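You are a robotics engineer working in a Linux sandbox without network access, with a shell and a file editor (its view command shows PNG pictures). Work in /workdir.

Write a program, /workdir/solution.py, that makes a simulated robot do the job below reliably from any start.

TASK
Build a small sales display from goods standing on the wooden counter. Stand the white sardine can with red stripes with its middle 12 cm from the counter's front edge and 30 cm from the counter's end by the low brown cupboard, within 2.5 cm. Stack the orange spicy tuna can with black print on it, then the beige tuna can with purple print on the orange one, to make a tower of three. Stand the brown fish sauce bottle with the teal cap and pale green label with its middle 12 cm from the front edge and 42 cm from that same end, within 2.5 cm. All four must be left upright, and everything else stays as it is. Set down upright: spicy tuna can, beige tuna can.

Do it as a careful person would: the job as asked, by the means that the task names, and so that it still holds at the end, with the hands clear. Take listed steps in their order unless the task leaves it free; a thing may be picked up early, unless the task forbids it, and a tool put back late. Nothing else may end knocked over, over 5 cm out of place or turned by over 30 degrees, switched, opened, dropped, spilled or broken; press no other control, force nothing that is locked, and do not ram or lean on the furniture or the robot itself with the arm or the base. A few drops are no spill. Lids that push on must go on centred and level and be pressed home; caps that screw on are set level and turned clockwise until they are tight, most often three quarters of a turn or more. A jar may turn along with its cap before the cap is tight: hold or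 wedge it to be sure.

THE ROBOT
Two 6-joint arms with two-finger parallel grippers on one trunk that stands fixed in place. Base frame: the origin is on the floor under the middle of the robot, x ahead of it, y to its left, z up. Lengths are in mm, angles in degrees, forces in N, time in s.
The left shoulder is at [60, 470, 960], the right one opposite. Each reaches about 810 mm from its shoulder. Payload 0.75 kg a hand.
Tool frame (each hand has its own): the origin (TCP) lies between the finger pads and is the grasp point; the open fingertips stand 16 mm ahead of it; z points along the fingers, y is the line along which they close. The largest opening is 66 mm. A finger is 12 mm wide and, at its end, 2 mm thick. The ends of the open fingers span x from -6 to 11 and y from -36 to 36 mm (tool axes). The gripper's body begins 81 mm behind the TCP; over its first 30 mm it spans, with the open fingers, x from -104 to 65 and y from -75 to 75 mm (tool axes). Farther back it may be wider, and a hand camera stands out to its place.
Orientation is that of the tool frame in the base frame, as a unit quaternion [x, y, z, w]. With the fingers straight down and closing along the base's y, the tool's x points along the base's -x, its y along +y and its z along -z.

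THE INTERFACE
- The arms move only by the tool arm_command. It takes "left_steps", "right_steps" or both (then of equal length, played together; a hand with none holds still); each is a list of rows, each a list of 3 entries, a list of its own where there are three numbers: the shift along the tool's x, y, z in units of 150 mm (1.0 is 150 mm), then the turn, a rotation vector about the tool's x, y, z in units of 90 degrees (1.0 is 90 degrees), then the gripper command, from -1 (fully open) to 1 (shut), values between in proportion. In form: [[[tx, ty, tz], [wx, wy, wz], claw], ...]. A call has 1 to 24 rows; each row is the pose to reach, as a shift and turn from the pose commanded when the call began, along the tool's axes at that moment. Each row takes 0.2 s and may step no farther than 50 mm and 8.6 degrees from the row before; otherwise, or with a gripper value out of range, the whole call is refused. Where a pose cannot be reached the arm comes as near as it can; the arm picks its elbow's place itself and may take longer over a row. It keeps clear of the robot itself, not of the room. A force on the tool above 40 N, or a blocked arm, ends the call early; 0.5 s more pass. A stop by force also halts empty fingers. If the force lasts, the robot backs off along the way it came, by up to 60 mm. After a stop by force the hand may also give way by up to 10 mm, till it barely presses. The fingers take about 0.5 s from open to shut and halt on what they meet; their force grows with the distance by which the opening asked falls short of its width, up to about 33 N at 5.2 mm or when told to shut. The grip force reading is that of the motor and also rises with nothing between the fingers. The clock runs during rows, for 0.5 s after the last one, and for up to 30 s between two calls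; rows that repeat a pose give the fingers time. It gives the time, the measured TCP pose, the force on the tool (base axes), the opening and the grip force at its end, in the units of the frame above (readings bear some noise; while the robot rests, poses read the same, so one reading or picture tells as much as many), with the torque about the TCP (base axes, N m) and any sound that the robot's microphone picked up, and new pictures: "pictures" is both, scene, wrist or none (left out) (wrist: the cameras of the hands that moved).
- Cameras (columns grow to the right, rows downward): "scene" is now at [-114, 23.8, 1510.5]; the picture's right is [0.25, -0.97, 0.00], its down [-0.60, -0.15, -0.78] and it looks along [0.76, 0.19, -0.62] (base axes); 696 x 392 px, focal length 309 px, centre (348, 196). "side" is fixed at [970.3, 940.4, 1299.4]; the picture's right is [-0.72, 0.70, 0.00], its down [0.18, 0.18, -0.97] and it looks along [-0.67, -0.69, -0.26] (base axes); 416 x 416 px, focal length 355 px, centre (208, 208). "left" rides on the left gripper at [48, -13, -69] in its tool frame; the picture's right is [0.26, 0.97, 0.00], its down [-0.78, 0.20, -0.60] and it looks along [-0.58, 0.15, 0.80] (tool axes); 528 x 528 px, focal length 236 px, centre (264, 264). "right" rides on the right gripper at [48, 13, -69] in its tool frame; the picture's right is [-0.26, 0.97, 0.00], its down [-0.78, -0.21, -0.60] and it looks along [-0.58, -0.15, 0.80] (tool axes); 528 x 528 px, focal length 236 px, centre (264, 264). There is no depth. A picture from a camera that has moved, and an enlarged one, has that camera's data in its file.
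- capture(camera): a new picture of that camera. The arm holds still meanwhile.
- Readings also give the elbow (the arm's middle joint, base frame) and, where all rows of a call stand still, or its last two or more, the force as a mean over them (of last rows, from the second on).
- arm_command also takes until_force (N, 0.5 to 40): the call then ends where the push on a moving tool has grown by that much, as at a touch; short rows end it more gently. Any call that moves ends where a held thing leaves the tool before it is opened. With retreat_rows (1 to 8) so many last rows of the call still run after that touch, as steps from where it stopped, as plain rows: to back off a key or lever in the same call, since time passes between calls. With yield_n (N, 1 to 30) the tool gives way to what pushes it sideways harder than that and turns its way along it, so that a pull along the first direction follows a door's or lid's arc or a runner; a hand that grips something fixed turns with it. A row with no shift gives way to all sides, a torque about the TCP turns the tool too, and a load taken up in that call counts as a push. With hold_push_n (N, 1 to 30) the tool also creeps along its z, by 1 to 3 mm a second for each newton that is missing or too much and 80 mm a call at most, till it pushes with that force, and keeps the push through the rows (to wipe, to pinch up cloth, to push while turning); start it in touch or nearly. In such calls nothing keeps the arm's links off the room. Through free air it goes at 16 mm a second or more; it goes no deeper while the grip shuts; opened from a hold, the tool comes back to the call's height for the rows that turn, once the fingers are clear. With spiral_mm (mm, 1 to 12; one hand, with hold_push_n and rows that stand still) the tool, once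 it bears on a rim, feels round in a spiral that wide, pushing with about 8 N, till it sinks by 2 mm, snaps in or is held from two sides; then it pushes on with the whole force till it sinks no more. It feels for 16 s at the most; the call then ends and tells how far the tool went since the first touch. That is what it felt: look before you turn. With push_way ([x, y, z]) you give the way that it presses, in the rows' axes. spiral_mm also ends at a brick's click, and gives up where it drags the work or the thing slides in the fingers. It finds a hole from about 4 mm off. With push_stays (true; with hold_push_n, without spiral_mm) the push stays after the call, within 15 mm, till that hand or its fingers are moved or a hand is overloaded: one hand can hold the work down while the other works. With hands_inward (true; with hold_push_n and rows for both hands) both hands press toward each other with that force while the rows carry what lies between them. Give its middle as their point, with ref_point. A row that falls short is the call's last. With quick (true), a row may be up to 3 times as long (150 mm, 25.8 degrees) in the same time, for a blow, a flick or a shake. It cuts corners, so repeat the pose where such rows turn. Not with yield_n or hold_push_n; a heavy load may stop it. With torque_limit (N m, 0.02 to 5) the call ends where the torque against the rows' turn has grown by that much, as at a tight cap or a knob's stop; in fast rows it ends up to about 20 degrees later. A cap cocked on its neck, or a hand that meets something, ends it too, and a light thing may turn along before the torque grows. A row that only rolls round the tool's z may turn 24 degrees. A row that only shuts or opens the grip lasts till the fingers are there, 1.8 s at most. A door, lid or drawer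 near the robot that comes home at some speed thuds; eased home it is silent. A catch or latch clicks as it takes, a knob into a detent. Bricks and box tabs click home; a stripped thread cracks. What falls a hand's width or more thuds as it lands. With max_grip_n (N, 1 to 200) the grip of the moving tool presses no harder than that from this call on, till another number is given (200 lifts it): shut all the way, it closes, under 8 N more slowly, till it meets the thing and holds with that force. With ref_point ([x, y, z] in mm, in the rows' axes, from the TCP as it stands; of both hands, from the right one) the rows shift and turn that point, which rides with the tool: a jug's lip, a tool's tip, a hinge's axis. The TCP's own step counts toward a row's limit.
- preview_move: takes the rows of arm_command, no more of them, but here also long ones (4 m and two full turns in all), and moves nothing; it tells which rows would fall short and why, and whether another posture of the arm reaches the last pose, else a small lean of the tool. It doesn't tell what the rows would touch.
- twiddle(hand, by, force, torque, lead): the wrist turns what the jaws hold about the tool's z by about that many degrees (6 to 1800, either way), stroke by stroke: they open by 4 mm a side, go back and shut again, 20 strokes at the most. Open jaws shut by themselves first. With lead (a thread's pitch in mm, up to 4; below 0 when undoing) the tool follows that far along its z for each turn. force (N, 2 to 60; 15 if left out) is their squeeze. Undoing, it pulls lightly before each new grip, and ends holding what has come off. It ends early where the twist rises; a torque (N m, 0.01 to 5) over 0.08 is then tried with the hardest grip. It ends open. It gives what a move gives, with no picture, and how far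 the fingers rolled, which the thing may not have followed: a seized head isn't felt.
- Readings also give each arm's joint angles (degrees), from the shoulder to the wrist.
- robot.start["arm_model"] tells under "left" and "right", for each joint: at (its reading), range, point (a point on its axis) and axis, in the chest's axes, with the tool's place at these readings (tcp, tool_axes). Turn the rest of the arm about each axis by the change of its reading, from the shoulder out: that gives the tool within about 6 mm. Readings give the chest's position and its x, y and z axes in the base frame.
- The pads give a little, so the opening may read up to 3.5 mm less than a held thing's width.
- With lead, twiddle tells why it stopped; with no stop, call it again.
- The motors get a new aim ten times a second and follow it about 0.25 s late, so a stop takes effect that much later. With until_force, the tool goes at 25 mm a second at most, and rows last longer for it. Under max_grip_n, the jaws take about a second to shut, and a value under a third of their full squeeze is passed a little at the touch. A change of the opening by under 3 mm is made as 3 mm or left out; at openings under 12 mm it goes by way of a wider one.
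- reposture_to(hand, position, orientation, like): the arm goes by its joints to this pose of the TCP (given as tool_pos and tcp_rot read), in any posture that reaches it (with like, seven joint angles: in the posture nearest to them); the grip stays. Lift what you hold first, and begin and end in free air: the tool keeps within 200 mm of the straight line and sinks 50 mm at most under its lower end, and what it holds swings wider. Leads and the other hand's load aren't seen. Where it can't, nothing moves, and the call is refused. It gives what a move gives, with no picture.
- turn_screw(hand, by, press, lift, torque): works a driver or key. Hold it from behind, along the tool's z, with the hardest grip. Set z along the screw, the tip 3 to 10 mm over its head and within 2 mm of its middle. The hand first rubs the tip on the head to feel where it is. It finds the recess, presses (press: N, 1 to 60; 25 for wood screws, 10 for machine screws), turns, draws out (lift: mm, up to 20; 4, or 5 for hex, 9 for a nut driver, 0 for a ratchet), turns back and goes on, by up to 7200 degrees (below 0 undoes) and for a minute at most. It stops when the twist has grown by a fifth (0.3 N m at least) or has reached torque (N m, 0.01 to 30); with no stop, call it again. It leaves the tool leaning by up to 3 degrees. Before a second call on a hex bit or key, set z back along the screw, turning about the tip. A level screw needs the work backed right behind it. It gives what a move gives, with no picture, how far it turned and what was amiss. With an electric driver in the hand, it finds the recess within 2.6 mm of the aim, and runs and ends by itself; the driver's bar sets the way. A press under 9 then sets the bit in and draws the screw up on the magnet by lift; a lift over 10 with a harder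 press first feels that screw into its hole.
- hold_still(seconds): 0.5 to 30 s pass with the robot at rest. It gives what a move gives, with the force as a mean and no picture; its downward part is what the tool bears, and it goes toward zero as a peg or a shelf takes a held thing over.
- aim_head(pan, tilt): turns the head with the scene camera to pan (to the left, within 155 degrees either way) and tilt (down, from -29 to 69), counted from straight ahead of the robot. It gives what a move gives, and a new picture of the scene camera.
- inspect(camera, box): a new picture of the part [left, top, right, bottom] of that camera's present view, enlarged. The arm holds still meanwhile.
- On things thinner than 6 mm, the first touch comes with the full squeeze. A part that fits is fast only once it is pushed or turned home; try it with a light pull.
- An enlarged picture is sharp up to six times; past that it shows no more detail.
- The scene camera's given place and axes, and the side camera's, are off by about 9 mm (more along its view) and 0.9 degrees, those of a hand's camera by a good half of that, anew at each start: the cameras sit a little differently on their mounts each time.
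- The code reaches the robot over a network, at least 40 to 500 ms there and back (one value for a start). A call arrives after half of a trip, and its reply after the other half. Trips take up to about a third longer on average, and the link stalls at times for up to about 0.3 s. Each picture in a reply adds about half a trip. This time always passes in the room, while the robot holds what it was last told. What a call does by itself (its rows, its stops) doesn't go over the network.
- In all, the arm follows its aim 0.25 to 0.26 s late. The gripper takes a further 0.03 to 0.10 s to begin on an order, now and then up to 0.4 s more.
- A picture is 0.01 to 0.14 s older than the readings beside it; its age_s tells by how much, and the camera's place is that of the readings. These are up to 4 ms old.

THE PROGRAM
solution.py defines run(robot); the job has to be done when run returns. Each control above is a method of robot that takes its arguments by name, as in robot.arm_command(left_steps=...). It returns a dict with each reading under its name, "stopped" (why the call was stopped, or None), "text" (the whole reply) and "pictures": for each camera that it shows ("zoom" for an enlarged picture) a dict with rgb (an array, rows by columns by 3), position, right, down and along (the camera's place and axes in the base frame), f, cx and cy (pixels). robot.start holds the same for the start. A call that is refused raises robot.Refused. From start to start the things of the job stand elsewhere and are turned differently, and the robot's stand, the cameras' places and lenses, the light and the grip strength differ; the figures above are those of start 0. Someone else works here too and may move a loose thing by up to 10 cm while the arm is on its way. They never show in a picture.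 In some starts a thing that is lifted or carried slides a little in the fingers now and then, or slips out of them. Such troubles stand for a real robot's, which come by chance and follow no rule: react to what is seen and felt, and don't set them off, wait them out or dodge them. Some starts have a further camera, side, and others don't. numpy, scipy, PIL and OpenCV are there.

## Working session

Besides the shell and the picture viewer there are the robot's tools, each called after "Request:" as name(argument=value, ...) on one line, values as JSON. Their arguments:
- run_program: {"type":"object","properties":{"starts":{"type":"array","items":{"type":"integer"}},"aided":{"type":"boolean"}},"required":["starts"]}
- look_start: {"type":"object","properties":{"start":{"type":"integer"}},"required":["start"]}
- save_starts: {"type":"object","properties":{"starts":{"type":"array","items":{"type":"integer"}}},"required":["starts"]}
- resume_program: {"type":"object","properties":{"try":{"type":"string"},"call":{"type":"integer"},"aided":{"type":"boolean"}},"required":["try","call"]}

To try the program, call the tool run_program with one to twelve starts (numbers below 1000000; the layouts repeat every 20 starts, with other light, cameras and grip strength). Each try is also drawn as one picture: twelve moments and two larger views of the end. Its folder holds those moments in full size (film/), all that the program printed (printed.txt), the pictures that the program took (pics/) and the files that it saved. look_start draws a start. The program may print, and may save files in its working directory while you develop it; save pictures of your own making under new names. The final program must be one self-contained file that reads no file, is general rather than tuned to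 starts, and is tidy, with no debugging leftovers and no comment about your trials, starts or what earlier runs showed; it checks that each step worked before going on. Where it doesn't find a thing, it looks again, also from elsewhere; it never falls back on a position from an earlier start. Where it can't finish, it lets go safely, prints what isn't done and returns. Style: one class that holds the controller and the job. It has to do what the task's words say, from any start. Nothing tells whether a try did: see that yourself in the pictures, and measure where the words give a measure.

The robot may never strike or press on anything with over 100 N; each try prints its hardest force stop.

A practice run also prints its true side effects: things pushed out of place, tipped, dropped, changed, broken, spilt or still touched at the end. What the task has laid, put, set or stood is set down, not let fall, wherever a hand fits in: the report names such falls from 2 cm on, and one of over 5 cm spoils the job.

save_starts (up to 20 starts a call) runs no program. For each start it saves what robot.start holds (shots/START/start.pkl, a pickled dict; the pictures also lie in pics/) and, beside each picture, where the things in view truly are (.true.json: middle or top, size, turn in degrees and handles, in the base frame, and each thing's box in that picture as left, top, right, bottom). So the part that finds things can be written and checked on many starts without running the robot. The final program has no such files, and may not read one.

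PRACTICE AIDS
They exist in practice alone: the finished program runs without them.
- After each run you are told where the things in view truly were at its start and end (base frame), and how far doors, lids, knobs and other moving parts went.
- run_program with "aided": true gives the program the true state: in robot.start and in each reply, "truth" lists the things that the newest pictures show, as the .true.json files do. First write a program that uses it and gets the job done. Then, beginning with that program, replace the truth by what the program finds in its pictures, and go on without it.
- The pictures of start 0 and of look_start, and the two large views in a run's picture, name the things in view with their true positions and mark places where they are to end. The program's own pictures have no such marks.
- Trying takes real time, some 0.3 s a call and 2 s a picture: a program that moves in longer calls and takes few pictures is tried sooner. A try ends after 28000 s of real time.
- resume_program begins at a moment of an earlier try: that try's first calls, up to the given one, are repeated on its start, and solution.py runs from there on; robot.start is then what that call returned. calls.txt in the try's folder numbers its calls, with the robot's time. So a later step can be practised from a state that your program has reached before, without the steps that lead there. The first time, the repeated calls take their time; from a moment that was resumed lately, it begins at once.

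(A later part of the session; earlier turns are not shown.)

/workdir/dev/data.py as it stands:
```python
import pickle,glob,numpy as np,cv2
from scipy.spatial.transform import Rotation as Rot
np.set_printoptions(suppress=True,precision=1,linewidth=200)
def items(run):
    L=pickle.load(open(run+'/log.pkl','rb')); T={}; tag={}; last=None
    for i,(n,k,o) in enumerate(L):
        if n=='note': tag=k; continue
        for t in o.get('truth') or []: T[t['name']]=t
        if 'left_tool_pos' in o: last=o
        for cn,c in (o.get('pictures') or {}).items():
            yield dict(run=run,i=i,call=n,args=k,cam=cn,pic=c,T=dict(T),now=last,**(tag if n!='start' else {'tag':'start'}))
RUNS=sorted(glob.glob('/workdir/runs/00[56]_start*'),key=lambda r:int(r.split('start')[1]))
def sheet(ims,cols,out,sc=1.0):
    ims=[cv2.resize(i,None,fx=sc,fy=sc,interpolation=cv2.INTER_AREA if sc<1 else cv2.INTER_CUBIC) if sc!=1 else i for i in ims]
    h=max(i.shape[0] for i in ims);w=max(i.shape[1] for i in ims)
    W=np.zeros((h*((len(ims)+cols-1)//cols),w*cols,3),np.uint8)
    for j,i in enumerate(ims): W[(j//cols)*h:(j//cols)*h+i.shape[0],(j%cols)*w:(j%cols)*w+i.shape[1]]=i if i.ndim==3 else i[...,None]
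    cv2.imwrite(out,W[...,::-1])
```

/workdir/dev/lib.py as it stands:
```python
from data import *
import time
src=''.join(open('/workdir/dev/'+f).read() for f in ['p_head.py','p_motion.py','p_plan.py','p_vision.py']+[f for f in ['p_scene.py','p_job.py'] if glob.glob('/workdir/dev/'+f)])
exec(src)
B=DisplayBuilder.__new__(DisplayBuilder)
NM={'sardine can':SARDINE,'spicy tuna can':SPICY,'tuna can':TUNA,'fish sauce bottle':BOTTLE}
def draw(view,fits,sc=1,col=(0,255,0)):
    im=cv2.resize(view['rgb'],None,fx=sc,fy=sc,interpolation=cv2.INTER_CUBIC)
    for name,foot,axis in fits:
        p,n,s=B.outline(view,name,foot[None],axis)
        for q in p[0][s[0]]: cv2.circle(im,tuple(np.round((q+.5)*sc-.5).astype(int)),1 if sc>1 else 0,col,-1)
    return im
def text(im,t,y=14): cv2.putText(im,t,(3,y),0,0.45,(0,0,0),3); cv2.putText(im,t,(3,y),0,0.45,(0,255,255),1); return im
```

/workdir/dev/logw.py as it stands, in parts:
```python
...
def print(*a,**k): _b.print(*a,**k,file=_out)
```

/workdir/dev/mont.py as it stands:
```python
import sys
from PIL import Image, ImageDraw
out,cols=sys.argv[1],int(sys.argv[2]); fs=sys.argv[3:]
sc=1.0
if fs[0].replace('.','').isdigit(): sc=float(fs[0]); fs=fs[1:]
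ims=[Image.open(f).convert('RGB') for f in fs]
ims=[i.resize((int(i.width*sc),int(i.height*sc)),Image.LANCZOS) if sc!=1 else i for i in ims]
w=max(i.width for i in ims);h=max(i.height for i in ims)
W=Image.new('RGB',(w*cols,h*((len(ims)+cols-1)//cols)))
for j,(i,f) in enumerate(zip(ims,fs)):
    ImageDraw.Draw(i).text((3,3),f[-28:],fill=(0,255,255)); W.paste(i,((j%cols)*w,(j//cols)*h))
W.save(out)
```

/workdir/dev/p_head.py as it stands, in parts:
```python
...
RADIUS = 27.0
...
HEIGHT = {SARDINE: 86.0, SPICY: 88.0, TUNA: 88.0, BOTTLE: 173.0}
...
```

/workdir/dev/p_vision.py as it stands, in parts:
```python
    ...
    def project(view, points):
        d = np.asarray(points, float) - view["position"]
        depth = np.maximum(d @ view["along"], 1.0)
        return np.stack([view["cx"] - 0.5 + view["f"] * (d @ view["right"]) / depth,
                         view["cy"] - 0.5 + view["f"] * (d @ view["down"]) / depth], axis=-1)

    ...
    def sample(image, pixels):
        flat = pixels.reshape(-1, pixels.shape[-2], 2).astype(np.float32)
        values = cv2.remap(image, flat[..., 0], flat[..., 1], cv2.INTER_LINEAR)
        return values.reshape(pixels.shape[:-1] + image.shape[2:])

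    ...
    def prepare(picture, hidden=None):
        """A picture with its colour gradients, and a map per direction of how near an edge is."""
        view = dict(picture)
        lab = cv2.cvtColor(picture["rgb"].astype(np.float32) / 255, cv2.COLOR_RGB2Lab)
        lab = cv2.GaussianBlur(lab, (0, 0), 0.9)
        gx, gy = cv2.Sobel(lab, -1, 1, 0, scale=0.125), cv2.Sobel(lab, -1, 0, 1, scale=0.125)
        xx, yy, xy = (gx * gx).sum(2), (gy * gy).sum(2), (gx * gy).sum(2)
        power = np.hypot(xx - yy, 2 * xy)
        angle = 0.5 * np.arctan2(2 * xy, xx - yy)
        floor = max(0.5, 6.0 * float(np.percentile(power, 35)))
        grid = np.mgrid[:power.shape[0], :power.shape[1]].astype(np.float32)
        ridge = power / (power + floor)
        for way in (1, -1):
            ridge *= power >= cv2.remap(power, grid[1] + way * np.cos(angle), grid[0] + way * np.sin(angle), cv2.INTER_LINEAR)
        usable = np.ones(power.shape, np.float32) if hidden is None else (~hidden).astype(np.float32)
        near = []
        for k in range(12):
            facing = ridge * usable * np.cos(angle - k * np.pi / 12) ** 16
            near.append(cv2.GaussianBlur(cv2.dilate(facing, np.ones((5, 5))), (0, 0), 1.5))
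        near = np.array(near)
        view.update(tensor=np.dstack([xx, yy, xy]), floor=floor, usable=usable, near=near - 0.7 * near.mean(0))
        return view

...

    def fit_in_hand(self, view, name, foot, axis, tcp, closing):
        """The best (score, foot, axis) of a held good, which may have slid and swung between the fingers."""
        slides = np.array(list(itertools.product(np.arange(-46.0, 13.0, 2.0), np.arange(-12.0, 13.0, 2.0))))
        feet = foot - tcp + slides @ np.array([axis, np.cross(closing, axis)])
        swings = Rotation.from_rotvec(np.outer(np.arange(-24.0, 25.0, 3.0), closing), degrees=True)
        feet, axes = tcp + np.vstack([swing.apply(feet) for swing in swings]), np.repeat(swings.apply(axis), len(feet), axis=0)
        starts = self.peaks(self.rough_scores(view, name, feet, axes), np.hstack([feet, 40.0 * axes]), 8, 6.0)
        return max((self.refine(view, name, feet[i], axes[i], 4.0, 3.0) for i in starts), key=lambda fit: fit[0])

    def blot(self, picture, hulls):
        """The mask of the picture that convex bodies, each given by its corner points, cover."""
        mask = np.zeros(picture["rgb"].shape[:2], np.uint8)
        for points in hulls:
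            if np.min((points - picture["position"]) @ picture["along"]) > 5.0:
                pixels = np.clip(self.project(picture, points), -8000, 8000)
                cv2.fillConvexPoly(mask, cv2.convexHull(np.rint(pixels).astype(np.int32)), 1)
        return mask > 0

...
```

View /workdir/runs/008_start7/film.png

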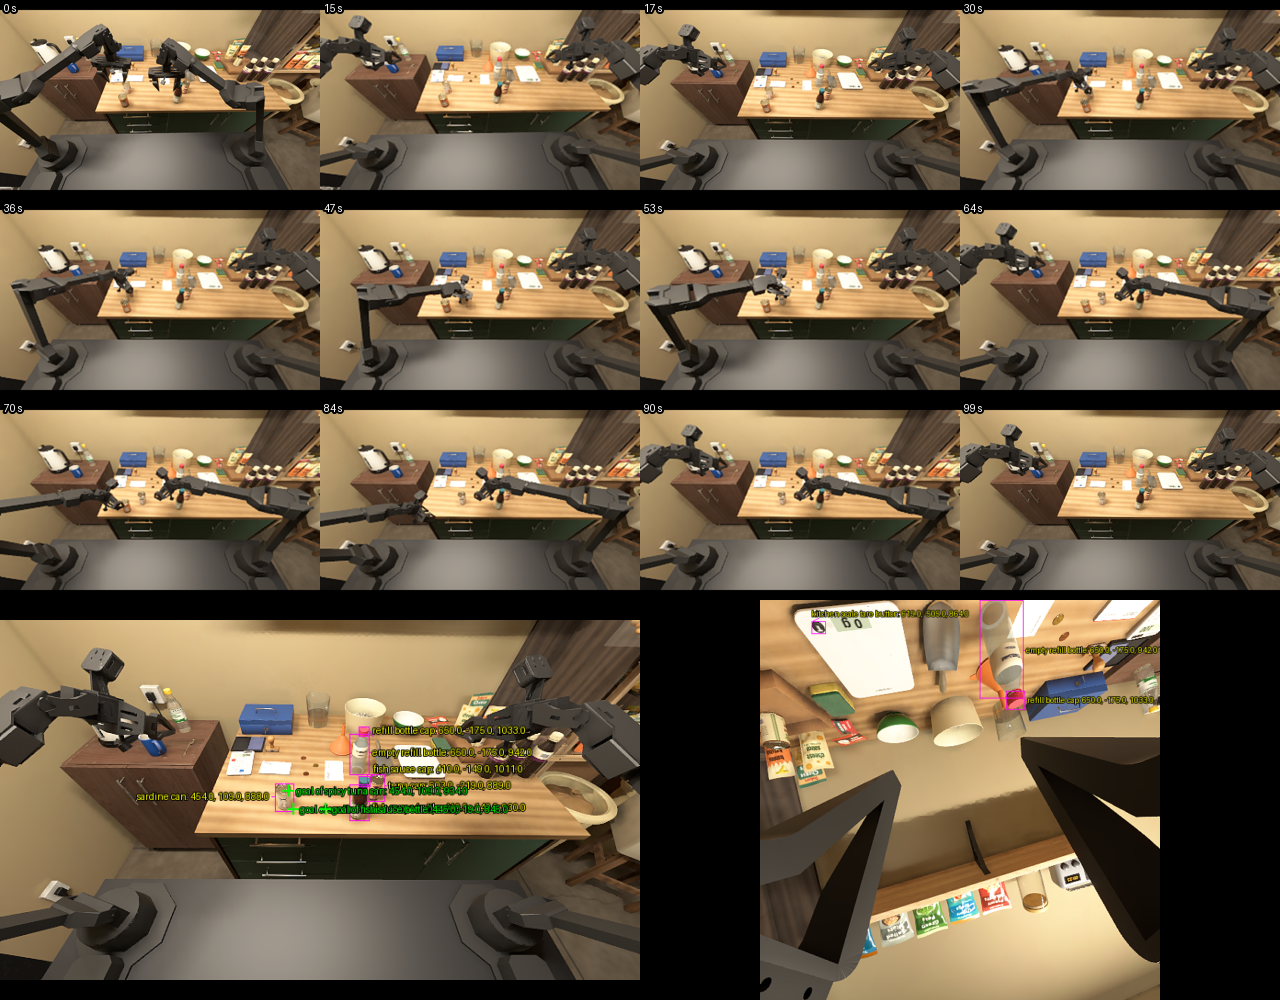

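```bash
cd /workdir/dev; python3 show.py 008_start5 '(look|load)' /workdir/pics/a.png 3 0.9 140 170; cat ../runs/008_start5/calls.txt | sed -n '150,166p' | cut -c1-200; python3 - <<'EOF'
from data import *
L=[e for e in pickle.load(open('/workdir/runs/008_start7/log.pkl','rb')) if e[0]!='note']
for n in (51,53):
    c,k,o=L[n]; print(c,len(k.get('left_steps',[])),o['left_tool_pos'],o['text'][:600])
    print(np.array([r[0] for r in k['left_steps']])*150)
L=[e for e in pickle.load(open('/workdir/runs/008_start5/log.pkl','rb')) if e[0]!='note']
for n in range(149,164):
    c,k,o=L[n]
    if 'right_tool_pos' in o: print(n,c,o['t'],o['right_tool_pos'],Rot.from_quat(o['right_tcp_rot']).as_matrix()[:,2].round(2)*100,o['right_finger_gap'],o['right_contact_force'],[l for l in o['text'].split('\n') if 'ound' in l])
EOF
```

```text
6
150 218.8 s arm_command
151 220.3 s arm_command
152 220.4 s capture
153 224.8 s arm_command
154 224.9 s capture
155 226.6 s arm_command
156 230.8 s arm_command
157 232.1 s arm_command
158 233.6 s arm_command
159 235.1 s arm_command
160 237.2 s arm_command
161 238.8 s arm_command
162 240.4 s arm_command
163 241.2 s arm_command
164 241.4 s inspect
165 241.9 s inspect
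166 242.4 s inspect
arm_command 4 [385.4, 202.7, 934.6] t: 78.7
left_tool_pos: [385.4, 202.7, 934.6]
left_tcp_rot: [0.294, 0.893, -0.127, 0.317]
left_contact_force: [0.5, 0.5, -12.7]
left_moment: [-0.22, -0.26, 0.04]
left_finger_gap: 52.8
left_finger_force: 25.5
left_joint angles: [39.0, -2.0, 0.0, 127.5, 2.9, 14.7, 0.0]
left_elbow: [97.8, 438.9, 1262.0]
right_tool_pos: [378.9, -7.5, 1021.5]
right_tcp_rot: [-0.434, 0.819, 0.171, 0.333]
right_contact_force: [-2.6, -5.3, 0.3]
right_moment: [0.12, -0.08, -0.02]
right_finger_gap: 66.0
right_finger_force: 0.1
right_joint angles: [55.5, 14.3, 0.0, 89.4, -0.7, 32.5, 0.2]
right_elbow: [133.9, -361.9, 1236.
[[-16.5  -1.  -15.9]
 [-22.2  -1.3 -23.2]
 [-28.   -1.7 -30.6]
 [-28.   -1.7 -30.6]]
arm_command 23 [292.7, 273.9, 935.8] t: 82.2
left_tool_pos: [292.7, 273.9, 935.8]
left_tcp_rot: [0.3, 0.89, -0.131, 0.316]
left_contact_force: [-1.9, -1.6, -1.2]
left_moment: [-0.1, -0.19, 0.0]
left_finger_gap: 0.0
left_finger_force: 20.1
left_joint angles: [39.2, -24.9, 0.0, 149.0, 4.9, 16.0, -2.3]
left_elbow: [4.0, 515.9, 1257.1]
right_tool_pos: [379.5, -7.8, 1021.4]
right_tcp_rot: [-0.434, 0.819, 0.169, 0.334]
right_contact_force: [-0.9, -2.3, -1.5]
right_moment: [0.24, -0.08, 0.03]
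right_finger_gap: 66.0
right_finger_force: 0.0
right_joint angles: [55.6, 14.3, 0.0, 89.3, -1.1, 32.5, 0.4]
right_elbow: [135.1, -360.8, 1236.0]
l
[[  24.6    2.2  -14.1]
 [  42.3    3.3  -29.2]
 [  60.1    4.3  -44.3]
 [  77.8    5.4  -59.4]
 [  95.6    6.5  -74.5]
 [ 113.3    7.6  -89.5]
 [  98.9    0.3  -70.7]
 [  84.5   -5.3  -57.3]
 [  70.1  -11.   -43.9]
 [  55.7  -16.6  -30.5]
 [  41.3  -22.2  -17.2]
 [  26.9  -27.8   -3.8]
 [   3.   -29.3  -30.8]
 [ -11.5  -30.2  -48.2]
 [ -26.1  -31.1  -65.6]
 [ -40.6  -32.   -83. ]
 [ -50.6  -34.3  -55.8]
 [ -67.7  -36.9  -40.2]
 [ -84.8  -39.5  -24.6]
 [-101.9  -42.1   -8.9]
 [-119.   -44.6    6.7]
 [-136.1  -47.2   22.3]
 [-136.1  -47.2   22.3]]
150 arm_command 218.8 [333.6, -249.8, 913.7] [ 34.  86. -38.] 51.1 [-7.1, -2.2, 5.2] []
151 arm_command 220.3 [334.0, -250.4, 942.5] [ 34.  86. -38.] 51.1 [1.4, -2.3, -14.5] []
153 arm_command 224.8 [394.4, -70.9, 1040.7] [ 57.  71. -41.] 51.1 [-7.3, -14.4, -4.2] []
155 arm_command 226.6 [396.5, -67.7, 1032.9] [ 58.  71. -40.] 51.1 [12.8, -7.5, 6.7] []
156 arm_command 230.8 [396.6, -65.6, 934.7] [ 52.  64. -56.] 51.1 [-1.5, -3.1, 0.7] []
157 arm_command 232.1 [395.8, -65.2, 926.0] [ 52.  64. -57.] 51.1 [3.0, -21.3, 1.6] []
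158 arm_command 233.6 [396.9, -65.6, 918.4] [ 51.  63. -58.] 51.1 [-8.9, -10.2, 0.5] []
159 arm_command 235.1 [398.6, -63.8, 918.3] [ 51.  63. -58.] 50.8 [-9.5, -9.6, 4.3] []
160 arm_command 237.2 [398.8, -63.8, 918.4] [ 52.  63. -58.] 65.9 [3.6, -3.3, 1.1] []
161 arm_command 238.8 [383.6, -83.3, 935.9] [ 52.  64. -57.] 65.9 [8.9, 12.2, -5.0] []
162 arm_command 240.4 [350.7, -125.2, 973.7] [ 53.  63. -57.] 65.9 [10.1, 11.8, -4.3] []
163 arm_command 241.2 [350.1, -127.7, 976.1] [ 53.  63. -57.] 65.9 [10.1, 10.4, -3.8] []
```

View /workdir/pics/a.png

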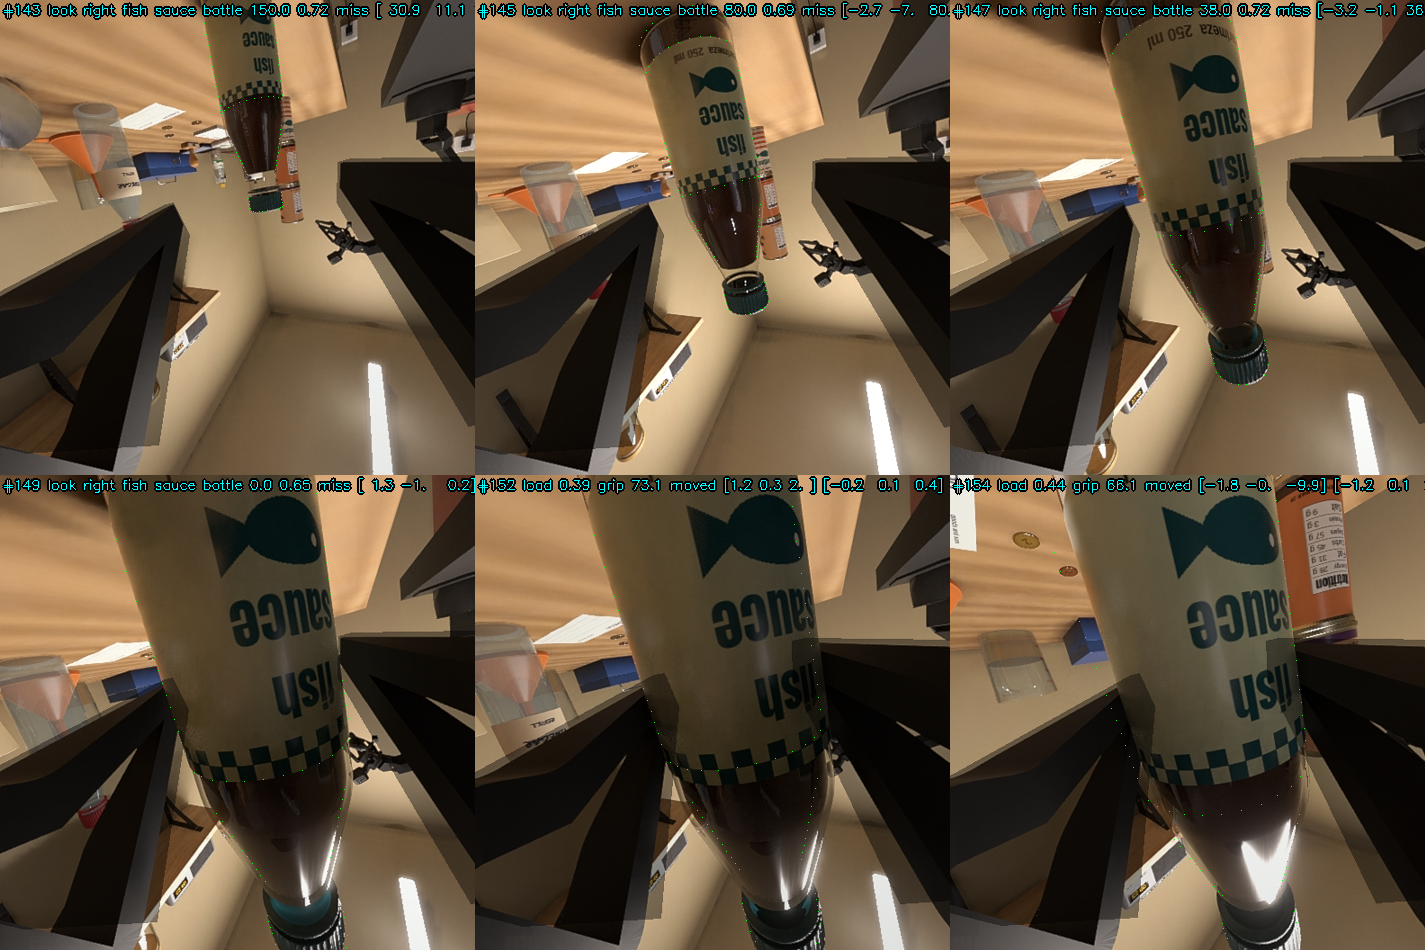

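```bash
cd /workdir/dev; python3 - <<'EOF'
from data import *
L=[e for e in pickle.load(open('/workdir/runs/008_start5/log.pkl','rb')) if e[0]!='note']
for n in (151,153,155,156):
    c,k,o=L[n]; print(n,c,len(k.get('right_steps',[])),o['stopped'],o['right_joint angles'],o['right_tool_pos'],[l for l in o['text'].split('\n') if not l.startswith(('left','right','t:','chest','head'))])
    if n in(153,155): print(np.array([list(np.array(r[0])*150)+list(np.array(r[1])*90) for r in k['right_steps']]))
print(L[0][2]['arm_model']['right'])
print(L[0][2].keys())
EOF
grep -H -E 'tight|go ' /workdir/runs/008*/out.txt
```

```text
151 arm_command 4 None [13.2, -4.1, 0.0, 148.8, 105.5, 51.9, -140.8] [334.0, -250.4, 942.5] []
153 arm_command 21 None [49.5, 2.1, 0.0, 114.6, 149.3, 2.7, -148.0] [394.4, -70.9, 1040.7] []
[[ -20.7    0.8   -8.5    0.1   -0.1   -0.2]
 [ -40.     1.6  -16.6    0.1   -0.1   -0.2]
 [ -59.4    2.4  -24.6    0.1   -0.1   -0.2]
 [ -78.7    3.2  -32.7    0.1   -0.1   -0.2]
 [ -98.     4.   -40.7    0.1   -0.1   -0.2]
 [ -95.9    2.9  -16.9    0.8    1.     1.8]
 [-102.9    4.3    1.5    2.2    1.1    2.4]
 [-109.9    5.8   19.8    3.7    1.1    3.1]
 [-116.8    7.3   38.1    5.3    1.1    3.8]
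 [-123.8    8.8   56.3    7.     1.2    4.5]
 [-130.7   10.3   74.6    8.7    1.2    5.3]
 [-137.7   11.7   92.8   10.6    1.2    6.1]
 [-144.6   13.2  111.    12.5    1.2    6.9]
 [-151.6   14.6  129.2   14.5    1.2    7.8]
 [-158.5   16.1  147.4   16.5    1.2    8.6]
 [-131.1   16.6  154.7   16.5    2.     8.7]
 [-110.5   16.3  162.4   16.5    2.     8.7]
 [ -90.    16.1  170.1   16.5    2.     8.7]
 [ -69.5   15.8  177.8   16.5    2.     8.7]
 [ -49.    15.5  185.6   16.5    2.     8.7]
 [ -49.    15.5  185.6   16.5    2.     8.7]]
155 arm_command 12 None [49.9, 3.5, 0.0, 115.1, 173.6, 5.2, -171.9] [396.5, -67.7, 1032.9] []
[[ 8.4 -0.1  4.3  0.1 -0.1  0.1]
 [16.8 -0.2  8.6  0.1 -0.2  0.2]
 [25.2 -0.3 12.9  0.2 -0.4  0.4]
 [33.6 -0.4 17.2  0.3 -0.5  0.5]
 [42.  -0.5 21.5  0.4 -0.6  0.6]
 [50.4 -0.6 25.8  0.4 -0.7  0.7]
 [58.8 -0.7 30.1  0.5 -0.8  0.8]
 [67.1 -0.8 34.5  0.6 -0.9  0.9]
 [75.5 -0.9 38.8  0.7 -1.1  1.1]
 [83.9 -1.  43.1  0.7 -1.2  1.2]
 [92.3 -1.1 47.4  0.8 -1.3  1.3]
 [92.3 -1.1 47.4  0.8 -1.3  1.3]]
156 arm_command 18 None [50.0, 13.7, 0.0, 115.9, 173.1, 5.8, -170.9] [396.6, -65.6, 934.7] []
{'at': [60.65, 20.2, 0.0, 54.36, 0.09, 106.24, 60.58], 'range': [[-175.0, 175.0], [-104.0, 70.0], [0.0, 0.0], [2.0, 178.0], [-175.0, 175.0], [-105.0, 126.0], [-175.0, 175.0]], 'point': [[60.0, -470.0, -48.1], [60.0, -470.0, 0.0], [60.0, -470.0, 0.0], [138.2, -331.0, 261.0], [232.7, -163.0, 314.2], [279.9, -79.0, 340.9], [279.1, -80.2, 236.1]], 'axis': [[0.0, 0.0, 1.0], [-0.8716, 0.4902, 0.0], [0.0, 0.0, 0.0], [-0.8716, 0.4902, 0.0], [0.4725, 0.8401, 0.2663], [-0.8718, 0.4898, 0.0015], [-0.0082, -0.0114, -0.9999]], 'slides': [False, False, False, False, False, False, False], 'tcp': [278.4, -81.2, 141.1], 'tool_axes': [[-1.0, -0.0008, 0.0074], [-0.0009, 0.9999, -0.0114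], [-0.0074, -0.0114, -0.9999]]}
dict_keys(['stopped', 'text', 't', 'left_tool_pos', 'left_tcp_rot', 'left_contact_force', 'left_moment', 'left_finger_gap', 'left_finger_force', 'left_joint angles', 'left_elbow', 'right_tool_pos', 'right_tcp_rot', 'right_contact_force', 'right_moment', 'right_finger_gap', 'right_finger_force', 'right_joint angles', 'right_elbow', 'chest position', 'chest axes', 'head pan, tilt', 'pictures', 'arm_model'])
/workdir/runs/008_start7/out.txt:82 #53 go left stopped in row 8 (left hand): the held thing left the tool; the commanded pose is now the measured one
/workdir/runs/008_start9/out.txt:82 #42 tight route left -inf 30.0
/workdir/runs/008_start9/out.txt:82 #42 go left no way
```

```bash
cd /workdir/dev; sed -n '8,70p' ../runs/008_start9/out.txt | grep -v ' head ' | cut -c1-170; python3 show.py 008_start9 '(look|load|head sard)' /workdir/pics/a.png 4 0.7 20 60
```

```text
17 #12 state fish  [ 82.8 552.6   0. ] spicy [ 74.4 161.3   0. ] sardi [189.2 184.2   0. ] beige [179.5 532.6   0. ]
17 #12 transfer sardine can left 11.1 pitch 70 swing -15 0
27 #14 look left sardine can 150.0 0.6 miss [ 10.7 -13.6 171.8] axis [0.8 3.7] True [-5.3  6.4]
30 #16 look left sardine can 80.0 0.73 miss [-0.3  3.7 74.7] axis [1.1 3.2] False [-1.9  1.3]
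34 #20 look left sardine can 38.0 0.77 miss [-0.5  2.8 35.3] axis [1.1 3.2] False [-0.7 -0.8]
37 #22 look left sardine can 0.0 0.81 miss [0.3 2.4 2.5] axis [1.  3.5] False [-1.3  1.3]
40 #23 grip 53.4 29.7
41 #24 lifted [ 0.5  0.  18.8] None
41 #25 load 0.6 grip 58.2 moved [ 0.9 -0.2  1.6] [ 0.1  0.  -0. ] 53.4
45 #27 load 0.59 grip 93.4 moved [-14.6   0.1  38.8] [23.4 -0.  -2.5] 53.1
68 #33 lower [-0.6  0.4 -5.8] [5.1, -4.1, 5.4] None
69 #34 lower [ -0.4   0.3 -16.3] [-21.8, 23.6, -8.4] None
71 #35 lower [ -0.1   0.4 -24.7] [-8.5, 6.9, 0.8] None
72 #36 lower [  0.8  -1.1 -32.4] [-2.8, 3.0, 2.5] None
74 #37 lower [ -0.6   0.7 -44.7] [-8.4, 8.1, -0.5] None
75 #38 lower [ -0.4   0.7 -52.8] [-19.9, 19.0, -3.5] None
77 #39 lower [ -0.1  -0.3 -53.2] [-21.4, 20.4, 0.5] None
77 #39 done True 53.4
82 #42 tight route left -inf 30.0
82 #42 go left no way
94 #49 state spicy [ 75.  161.2   0. ] fish  [ 83.3 552.8   0. ] sardi [134.5 315.5   0. ] beige [180.1 532.7   0. ]
94 #49 transfer sardine can right 0.0 pitch 50 swing 3 2
102 #51 look right sardine can 150.0 0.69 miss [-10.3 -21.5 134.5] axis [-1.1 -0.2] True [-1.   4.3]
104 #53 look right sardine can 80.0 0.68 miss [-11.8  -2.   67.4] axis [-1.1 -0.3] False [1.7 1.4]
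111 #58 look right sardine can 38.0 0.7 miss [-0.5 -0.8 37.6] axis [-1.3 -0. ] True [-0.6  7.2]
115 #61 look right sardine can 0.0 0.64 miss [1.8 0.4 0.6] axis [-1.8 -0.2] True [-0.7  7.1]
118 #62 grip 53.1 29.2
120 #63 lifted [-1.9 -1.5 17.5] None
120 #64 load 0.63 grip 53.7 moved [-1.5  0.2 -1. ] [ 1.6  0.4 -1.3] 53.1
122 #66 load 0.76 grip 54.2 moved [ 0.2 -0.2  0.5] [-0.9 -0.5  0.7] 53.1
126 #68 lower [ 0.9  1.7 -2.2] [-11.1, -15.8, -2.1] None
127 #69 lower [-0.6  1.2 -7.1] [-2.3, -4.0, 1.2] None
129 #70 lower [ -2.5  -0.3 -17.8] [-10.8, -14.3, -1.3] None
130 #71 lower [  0.8   0.6 -24. ] [-13.9, -14.8, -1.5] None
132 #72 lower [  1.7   1.6 -24.5] [-6.8, -8.2, 4.5] None
132 #72 done True 53.1
141 #80 state spicy [ 75.  161.2   0. ] fish  [ 83.3 552.8   0. ] sardi [123.8 299.8   0. ] beige [180.1 532.7   0. ]
141 #80 transfer spicy tuna can left 0.0 pitch 50 swing 0 0
148 #82 watch sardine can 0.7 [454.2  53.  844.7] [-1.2 -0.2]
152 #84 look left spicy tuna can 150.0 0.8 miss [ -5.9  -9.3 170.2] axis [4.  1.6] True [ 27.3 -22.2]
155 #86 look left spicy tuna can 80.0 0.75 miss [ 1.1  6.5 78.9] axis [4.9 1.5] True [ 28.6 -21.7]
160 #90 look left spicy tuna can 38.0 0.75 miss [ 1.1  2.6 35.7] axis [3.2 2.5] True [ 33.7 -23.9]
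162 #92 look left spicy tuna can 0.0 0.66 miss [-0.4 -0.3 -2.8] axis [1.6 2.7] True [ 32.2 -24.8]
165 #93 grip 53.1 25.5
167 #94 lifted [ 0.5 -0.2 23.7] None
167 #95 load 0.57 grip 52.1 moved [ 0.5  0.4 -2.3] [ 1.2 -0.6 -0.9] 53.1
172 #97 load 0.71 grip 54.4 moved [0.7 0.6 2.4] [-0.9  0.6  0.7] 53.1
174 #100 stack 0.63 0.67 miss [ 13.2 -11.8  -7.6] lean [ 2.5 -2. ] gap 6.1 [16.1, -15.9, 0.2]
180 #104 stack 0.65 0.66 miss [ -1.1   1.9 -12.2] lean [ 1.5 -1.4] gap 11.2 [-4.5, 3.1, 0.3]
183 #106 stack 0.64 0.64 miss [-0.5 -0.8 -2.2] lean [ 1.7 -1.6] gap 1.1 [-2.9, 1.7, 4.9]
183 #106 done True 53.1
8
```

View /workdir/pics/a.png

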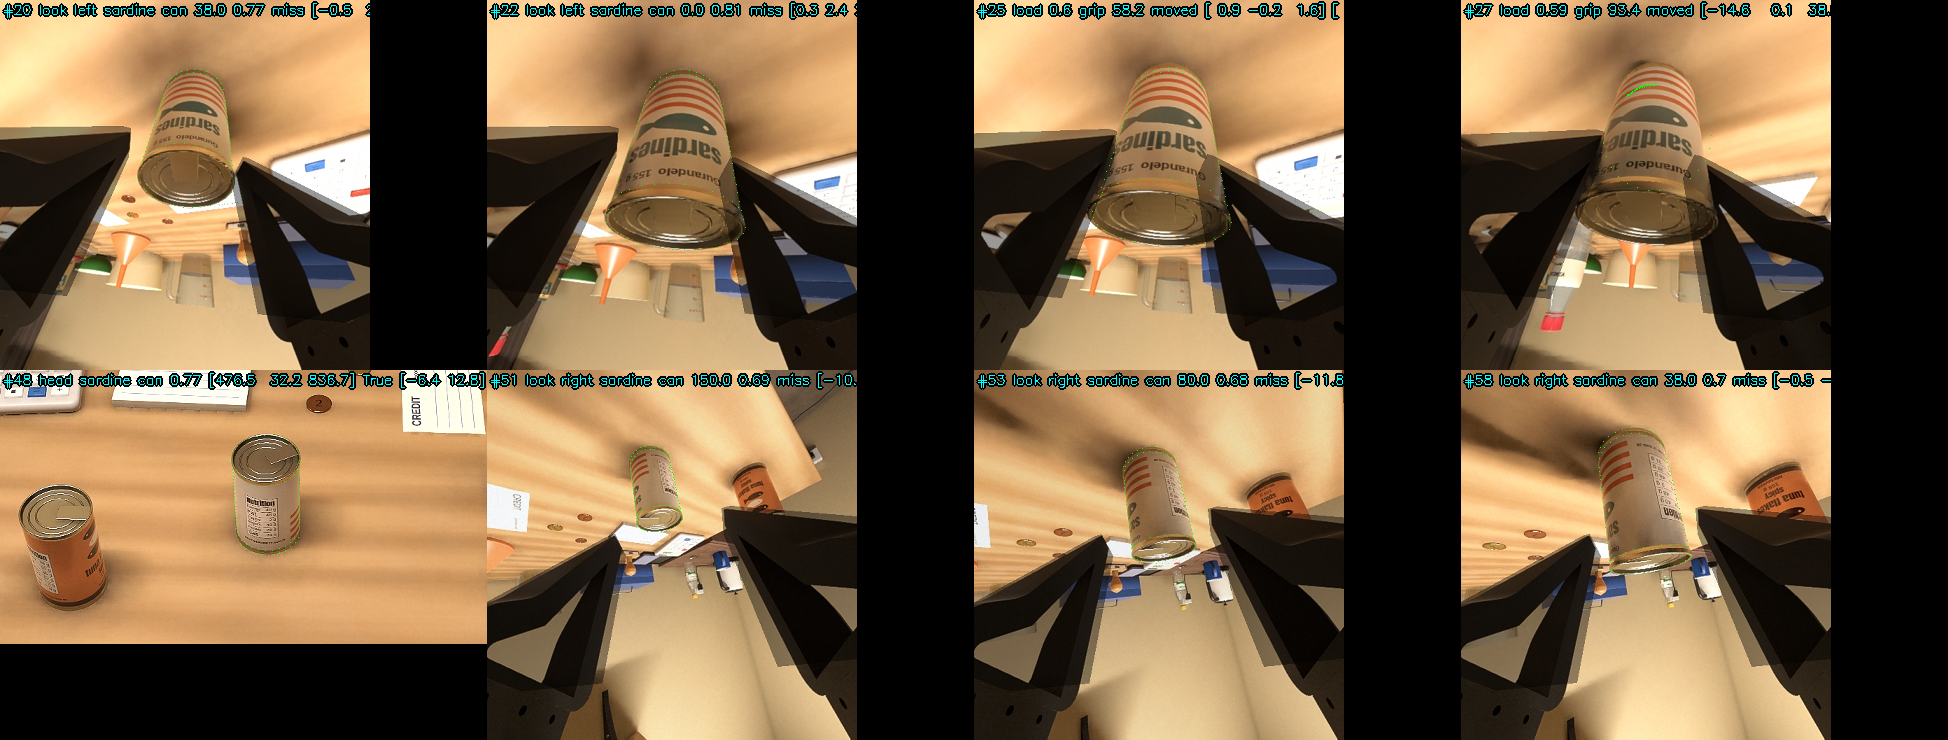

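```bash
cd /workdir/dev; python3 - <<'EOF'
s=open('p_vision.py').read()
a=s.index('    def fit_in_hand'); b=s.index('    def blot(self')
s=s[:a]+'''    def print_at(self, view, points):
        """The label's print at points laid out as (heights, angles), less the light on each angle; and which show."""
        pixels = self.project(view, points)
        shown = self.sample(view["usable"], pixels) > 0.99
        values = self.sample(view["grey"], pixels) * shown
        return values, shown

    @staticmethod
    def likeness(first, second):
        """Correlation of two prints where both show, apart from the light that falls on each angle."""
        shown = first[1] & second[1]
        count = np.maximum(shown.sum(-2, keepdims=True), 1)
        a, b = (shown * (values - (values * shown).sum(-2, keepdims=True) / count) for values in (first[0], second[0]))
        total = lambda values: values.sum((-2, -1))
        share = np.minimum(1.0, total(shown) / (0.45 * total(first[1]) + 1))
        return share * total(a * b) / np.sqrt(total(a * a) * total(b * b) + 1e-6)

    @staticmethod
    def label_grid(name, foot, axis, eye):
        """Points on the part of a good's straight side that faces the eye, as (heights, angles)."""
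        front = eye - foot - ((eye - foot) @ axis) * axis
        front /= np.linalg.norm(front)
        angles = np.linspace(-0.85, 0.85, 15)[:, None]
        ring = RADIUS * (np.cos(angles) * front + np.sin(angles) * np.cross(axis, front))
        return foot + np.arange(2.0, min(HEIGHT[name], 92.0) - 1.0, 2.0)[:, None, None] * axis + ring

    def find_slip(self, view, tcp, axes, grid, axis, known):
        """How a held label's grid (tool frame) has slid and swung since its print was known: (likeness, turn, shift)."""
        ways = np.array([axis, np.cross([0.0, 1.0, 0.0], axis)])

        def moves(slips):
            turns = Rotation.from_euler("y", slips[:, 2:], degrees=True).as_matrix()
            return turns, np.einsum("nij,nj->ni", turns, slips[:, :2] @ ways)

        def scores(slips):
            turns, shifts = moves(slips)
            points = np.einsum("nij,haj->nhai", axes @ turns, grid) + (tcp + shifts @ axes.T)[:, None, None]
            return self.likeness(known, self.print_at(view, points)) - 0.002 * np.abs(slips) @ [0.5, 2.0, 1.0]

        slips = np.array(list(itertools.product(np.arange(-40.0, 9.0, 2.0), np.arange(-12.0, 13.0, 3.0), np.arange(-32.0, 33.0, 4.0))))
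        slip = slips[np.argmax(np.concatenate([scores(part) for part in np.array_split(slips, 8)]))]
        for scale in (1.0, 1.0, 0.5, 0.5, 0.25):
            slips = slip + scale * np.array(list(itertools.product(range(-2, 3), repeat=3))) * [0.7, 1.0, 1.3]
            slip = slips[np.argmax(scores(slips))]
        turns, shifts = moves(slip[None])
        return scores(slip[None])[0], turns[0], shifts[0]

'''+s[b:]
s=s.replace('''        view.update(tensor=np.dstack([xx, yy, xy]), floor=floor,''','''        grey = cv2.GaussianBlur(np.log(picture["rgb"].astype(np.float32).sum(2) + 30.0), (0, 0), 2.5)
        view.update(grey=grey, tensor=np.dstack([xx, yy, xy]), floor=floor,''')
s=s.replace('''        """The label's print at points laid out as (heights, angles), less the light on each angle; and which show."""
        pixels = self.project(view, points)
        shown = self.sample(view["usable"], pixels) > 0.99
        values = self.sample(view["grey"], pixels) * shown
        return values, shown''','''        """A label's print at points laid out as (heights, angles), and which of them show."""
        pixels = self.project(view, points)
        return self.sample(view["grey"], pixels), self.sample(view["usable"], pixels) > 0.99''')
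open('p_vision.py','w').write(s)
EOF
cat > e10.py <<'EOF'
from lib import *
for run in sorted(glob.glob('/workdir/runs/00[78]_*')):
  L=pickle.load(open(run+'/log.pkl','rb'))
  pic=None; ims=[]; n=-1; now=None; prev=None
  for c,k,o in L:
    if c!='note':
        n+=1
        if 'left_tool_pos' in o: now=o
        for cn,p in (o.get('pictures') or {}).items(): pic=p; cam=cn
        continue
    if k['tag'] in('look','load'):
        tcp=np.array(now[cam+'_tool_pos']); R=Rot.from_quat(now[cam+'_tcp_rot']).as_matrix()
        name,foot,axis=k['fit']
        if k['tag']=='look' and ' 0.0 ' not in k['text'][:45]: continue
        v=B.prepare(dict(pic,**k['cam']),~k['usable'])
        if k['tag']=='look':
            prev=(R.T@(foot-tcp),R.T@axis); grid=B.label_grid(name,*prev,R.T@(v['position']-tcp)); known=B.print_at(v,tcp+grid@R.T); first=True; continue
        t=time.time(); sc,T,sh=B.find_slip(v,tcp,R,grid,prev[1],known)
        f,a=T@prev[0]+sh,T@prev[1]
        print(run[-11:],n,name[:6],'pre' if first else '   ',round(sc,2),'grip h',round(-prev[0]@prev[1],1),round(-f@a,1),'shift',sh,'swing',Rot.from_matrix(T).as_rotvec(degrees=True)[1].round(1),known[1].mean().round(2),round(time.time()-t,2))
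        if first:
            first=False; prev=(f,a); grid=B.label_grid(name,*prev,R.T@(v['position']-tcp)); known=B.print_at(v,tcp+grid@R.T)
EOF
python3 e10.py
```

```text
/007_start0 27 sardin pre 0.81 grip h 54.5 54.6 shift [ 0.1 -0.   0.1] swing 0.3 0.99 0.23
/007_start0 29 sardin     0.86 grip h 54.6 55.3 shift [ 0.  -0.   0.9] swing 0.6 0.91 0.24
/007_start0 57 spicy  pre 0.88 grip h 54.1 54.3 shift [ 0.1 -0.   0.1] swing 0.0 1.0 0.24
/007_start0 60 spicy      0.89 grip h 54.3 58.1 shift [ 2.5 -0.   2.9] swing -1.0 0.93 0.24
/007_start0 95 beige  pre 0.68 grip h 55.1 76.7 shift [15.1  0.1 15.7] swing -0.6 0.96 0.25
/007_start0 98 beige      0.75 grip h 76.7 82.5 shift [4.3 0.  4. ] swing -1.3 0.73 0.23
/008_start0 24 sardin pre 0.68 grip h 53.4 55.7 shift [1.2 0.  1.9] swing 2.3 0.97 0.22
/008_start0 26 sardin     0.76 grip h 55.7 55.8 shift [ 0.7  0.  -0.3] swing 0.0 0.92 0.21
/008_start0 51 sardin pre 0.77 grip h 53.4 52.4 shift [-0.1 -0.  -1.3] swing -1.3 1.0 0.24
/008_start0 53 sardin     0.96 grip h 52.4 52.9 shift [0.3 0.  0.4] swing 0.0 0.89 0.25
/008_start0 80 spicy  pre 0.91 grip h 53.7 54.2 shift [ 1.1 -0.  -0.3] swing 0.0 0.99 0.25
/008_start0 83 spicy      0.89 grip h 54.2 61.2 shift [ 4.5 -0.1  5.3] swing -0.8 0.91 0.25
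/008_start0 117 beige  pre 0.91 grip h 54.9 53.9 shift [-1.  -0.  -0.2] swing -0.7 0.97 0.25
/008_start0 120 beige      0.83 grip h 53.9 54.1 shift [0.1 0.  0.1] swing 0.0 0.91 0.26
/008_start0 150 fish s pre 0.96 grip h 67.6 68.1 shift [0.5 0.  0.2] swing 0.0 0.77 0.27
/008_start0 152 fish s     0.96 grip h 68.1 68.1 shift [-0.1  0.   0.2] swing -0.3 0.7 0.27
/008_start1 29 sardin pre 0.89 grip h 53.7 52.9 shift [-0.6 -0.  -0.4] swing -0.1 0.98 0.24
/008_start1 31 sardin     0.91 grip h 52.9 53.8 shift [0.7 0.  0.5] swing 0.3 0.91 0.24
/008_start1 61 spicy  pre 0.81 grip h 53.1 52.2 shift [ 1.1  0.  -2.2] swing -0.3 0.99 0.25
/008_start1 63 spicy      0.82 grip h 52.2 56.2 shift [ 3.1 -0.   2.6] swing -0.6 0.89 0.25
/008_start2 24 sardin pre 0.64 grip h 50.9 49.7 shift [ 0.3  0.  -1.5] swing 0.0 0.98 0.27
/008_start2 26 sardin     0.9 grip h 49.7 51.4 shift [ 1.2 -0.   1.2] swing 0.3 0.86 0.24
/008_start2 55 spicy  pre 0.86 grip h 56.3 56.5 shift [0.1 0.  0.1] swing -0.6 0.99 0.26
/008_start2 57 spicy      0.92 grip h 56.5 56.1 shift [-0.2 -0.  -0.3] swing -0.3 0.93 0.28
/008_start3 39 sardin pre 0.64 grip h 55.0 69.7 shift [ 2.3  0.  14.5] swing -28.6 0.97 0.26
/008_start3 41 sardin     0.84 grip h 69.7 70.7 shift [-0.1  0.   1.1] swing 0.0 0.97 0.25
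/008_start3 70 spicy  pre 0.93 grip h 57.3 56.6 shift [ 0.1 -0.  -1. ] swing 0.0 0.97 0.27
/008_start3 73 spicy      0.89 grip h 56.6 57.1 shift [0.3 0.  0.4] swing 0.0 0.87 0.27
/008_start3 106 beige  pre 0.82 grip h 53.8 53.6 shift [ 0.3 -0.  -0.5] swing 0.0 0.97 0.26
/008_start3 109 beige      0.74 grip h 53.6 54.1 shift [0.7 0.  0.1] swing 0.0 0.88 0.27
/008_start3 137 fish s pre 0.94 grip h 73.3 73.4 shift [ 0.6  0.  -1.1] swing -1.3 0.69 0.28
/008_start3 139 fish s     0.97 grip h 73.4 73.4 shift [0. 0. 0.] swing -0.3 0.6 0.27
/008_start4 25 sardin pre 0.73 grip h 56.4 58.2 shift [ 1.1 -0.   1.5] swing 2.1 0.97 0.26
/008_start4 27 sardin     0.87 grip h 58.2 58.8 shift [ 0.2 -0.   0.5] swing 0.0 0.87 0.26
/008_start4 72 spicy  pre 0.88 grip h 55.8 54.9 shift [ 0.5 -0.  -1.5] swing -1.6 0.99 0.26
/008_start4 74 spicy      0.83 grip h 54.9 55.1 shift [ 0.3  0.  -0. ] swing 0.0 0.87 0.25
/008_start5 39 sardin pre 0.62 grip h 53.9 56.5 shift [-1.3 -0.   4.8] swing 4.2 1.0 0.26
/008_start5 41 sardin     0.81 grip h 56.5 60.1 shift [ 1.9 -0.   3.1] swing 0.0 0.95 0.26
/008_start5 67 spicy  pre 0.9 grip h 52.9 52.6 shift [ 0.6 -0.  -0.9] swing -0.3 0.99 0.27
/008_start5 70 spicy      0.75 grip h 52.6 55.1 shift [ 5.9  0.  -1.3] swing -2.1 0.9 0.25
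/008_start5 113 beige  pre 0.86 grip h 55.8 55.8 shift [-0.2  0.   0.2] swing 0.0 0.98 0.26
/008_start5 116 beige      0.8 grip h 55.8 56.7 shift [0.6 0.  0.7] swing 0.0 0.89 0.25
/008_start5 152 fish s pre 0.82 grip h 71.3 70.9 shift [-0.1  0.  -0.6] swing -0.6 0.74 0.29
/008_start5 154 fish s     0.94 grip h 70.9 70.7 shift [-0.1  0.  -0.3] swing -0.6 0.67 0.27
/008_start6 27 sardin pre 0.87 grip h 52.7 54.2 shift [0.1 0.  1.6] swing 2.4 0.97 0.27
/008_start6 29 sardin     0.83 grip h 54.2 54.0 shift [-0.1 -0.  -0.2] swing 0.3 0.88 0.27
/008_start6 55 spicy  pre 0.9 grip h 55.5 54.6 shift [ 2.3  0.  -2.8] swing -1.3 0.98 0.28
/008_start6 57 spicy      0.91 grip h 54.6 54.6 shift [ 0.4  0.  -0.3] swing 0.0 0.85 0.31
/008_start6 90 beige  pre 0.77 grip h 57.3 59.9 shift [ 5.1 -0.  -1. ] swing 3.6 0.99 0.29
/008_start6 93 beige      0.54 grip h 59.9 50.5 shift [  8.7   0.2 -12.5] swing -24.0 0.87 0.26
/008_start6 128 fish s pre 0.92 grip h 72.8 73.7 shift [0.9 0.  0.1] swing 1.0 0.83 0.28
/008_start6 130 fish s     0.98 grip h 73.7 73.8 shift [0.2 0.  0.1] swing 0.0 0.77 0.34
/008_start7 24 sardin pre 0.81 grip h 52.8 54.9 shift [ 1.4 -0.   1.6] swing 2.6 0.97 0.29
/008_start7 26 sardin     0.83 grip h 54.9 55.6 shift [ 0.3 -0.   0.6] swing 0.6 0.89 0.27
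/008_start7 52 spicy  pre 0.9 grip h 56.2 56.2 shift [ 0.2  0.  -0.1] swing 0.0 0.97 0.27
/008_start8 29 sardin pre 0.76 grip h 52.8 53.9 shift [-0.3 -0.   1.2] swing 1.6 0.94 0.27
/008_start8 31 sardin     0.82 grip h 53.9 54.7 shift [ 0.3 -0.   0.8] swing 0.3 0.87 0.25
/008_start8 61 spicy  pre 0.9 grip h 56.9 56.2 shift [ 0.9 -0.  -1.6] swing -0.6 0.96 0.27
/008_start8 63 spicy      0.87 grip h 56.2 56.2 shift [ 0.2  0.  -0.2] swing 0.0 0.86 0.27
/008_start8 102 beige  pre 0.87 grip h 57.3 56.8 shift [ 0.2  0.  -0.9] swing -1.0 0.97 0.29
/008_start8 105 beige      0.68 grip h 56.8 57.0 shift [ 0.3 -0.  -0. ] swing -0.3 0.89 0.26
/008_start8 143 fish s pre 0.9 grip h 73.0 72.3 shift [-0.5  0.  -0.8] swing -0.7 0.73 0.28
/008_start8 145 fish s     0.98 grip h 72.3 72.1 shift [-0.2  0.  -0.1] swing 0.0 0.65 0.27
/008_start9 25 sardin pre 0.77 grip h 56.5 61.2 shift [ 1.7 -0.   4.5] swing 2.7 0.95 0.25
/008_start9 27 sardin     0.89 grip h 61.2 62.9 shift [ 0.4 -0.   1.6] swing 0.6 0.94 0.24
/008_start9 64 sardin pre 0.84 grip h 55.5 54.9 shift [-0.8  0.  -0.1] swing 0.3 0.98 0.25
/008_start9 66 sardin     0.83 grip h 54.9 55.1 shift [ 0.1 -0.   0.1] swing 0.3 0.91 0.26
/008_start9 95 spicy  pre 0.91 grip h 53.6 53.7 shift [ 1.4  0.  -1. ] swing -0.3 0.98 0.25
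/008_start9 97 spicy      0.88 grip h 53.7 53.3 shift [-0.2 -0.  -0.3] swing -0.6 0.88 0.25
```

```bash
cd /workdir/dev; python3 show.py 008_start6 '(look|load)' /workdir/pics/b.png 3 0.9 87 93;  python3 show.py 008_start3 '(look|load)' /workdir/pics/c.png 3 0.9 36 41; python3 mont.py ../pics/a.png 1 ../pics/b.png ../pics/c.png
```

```text
3
3
```

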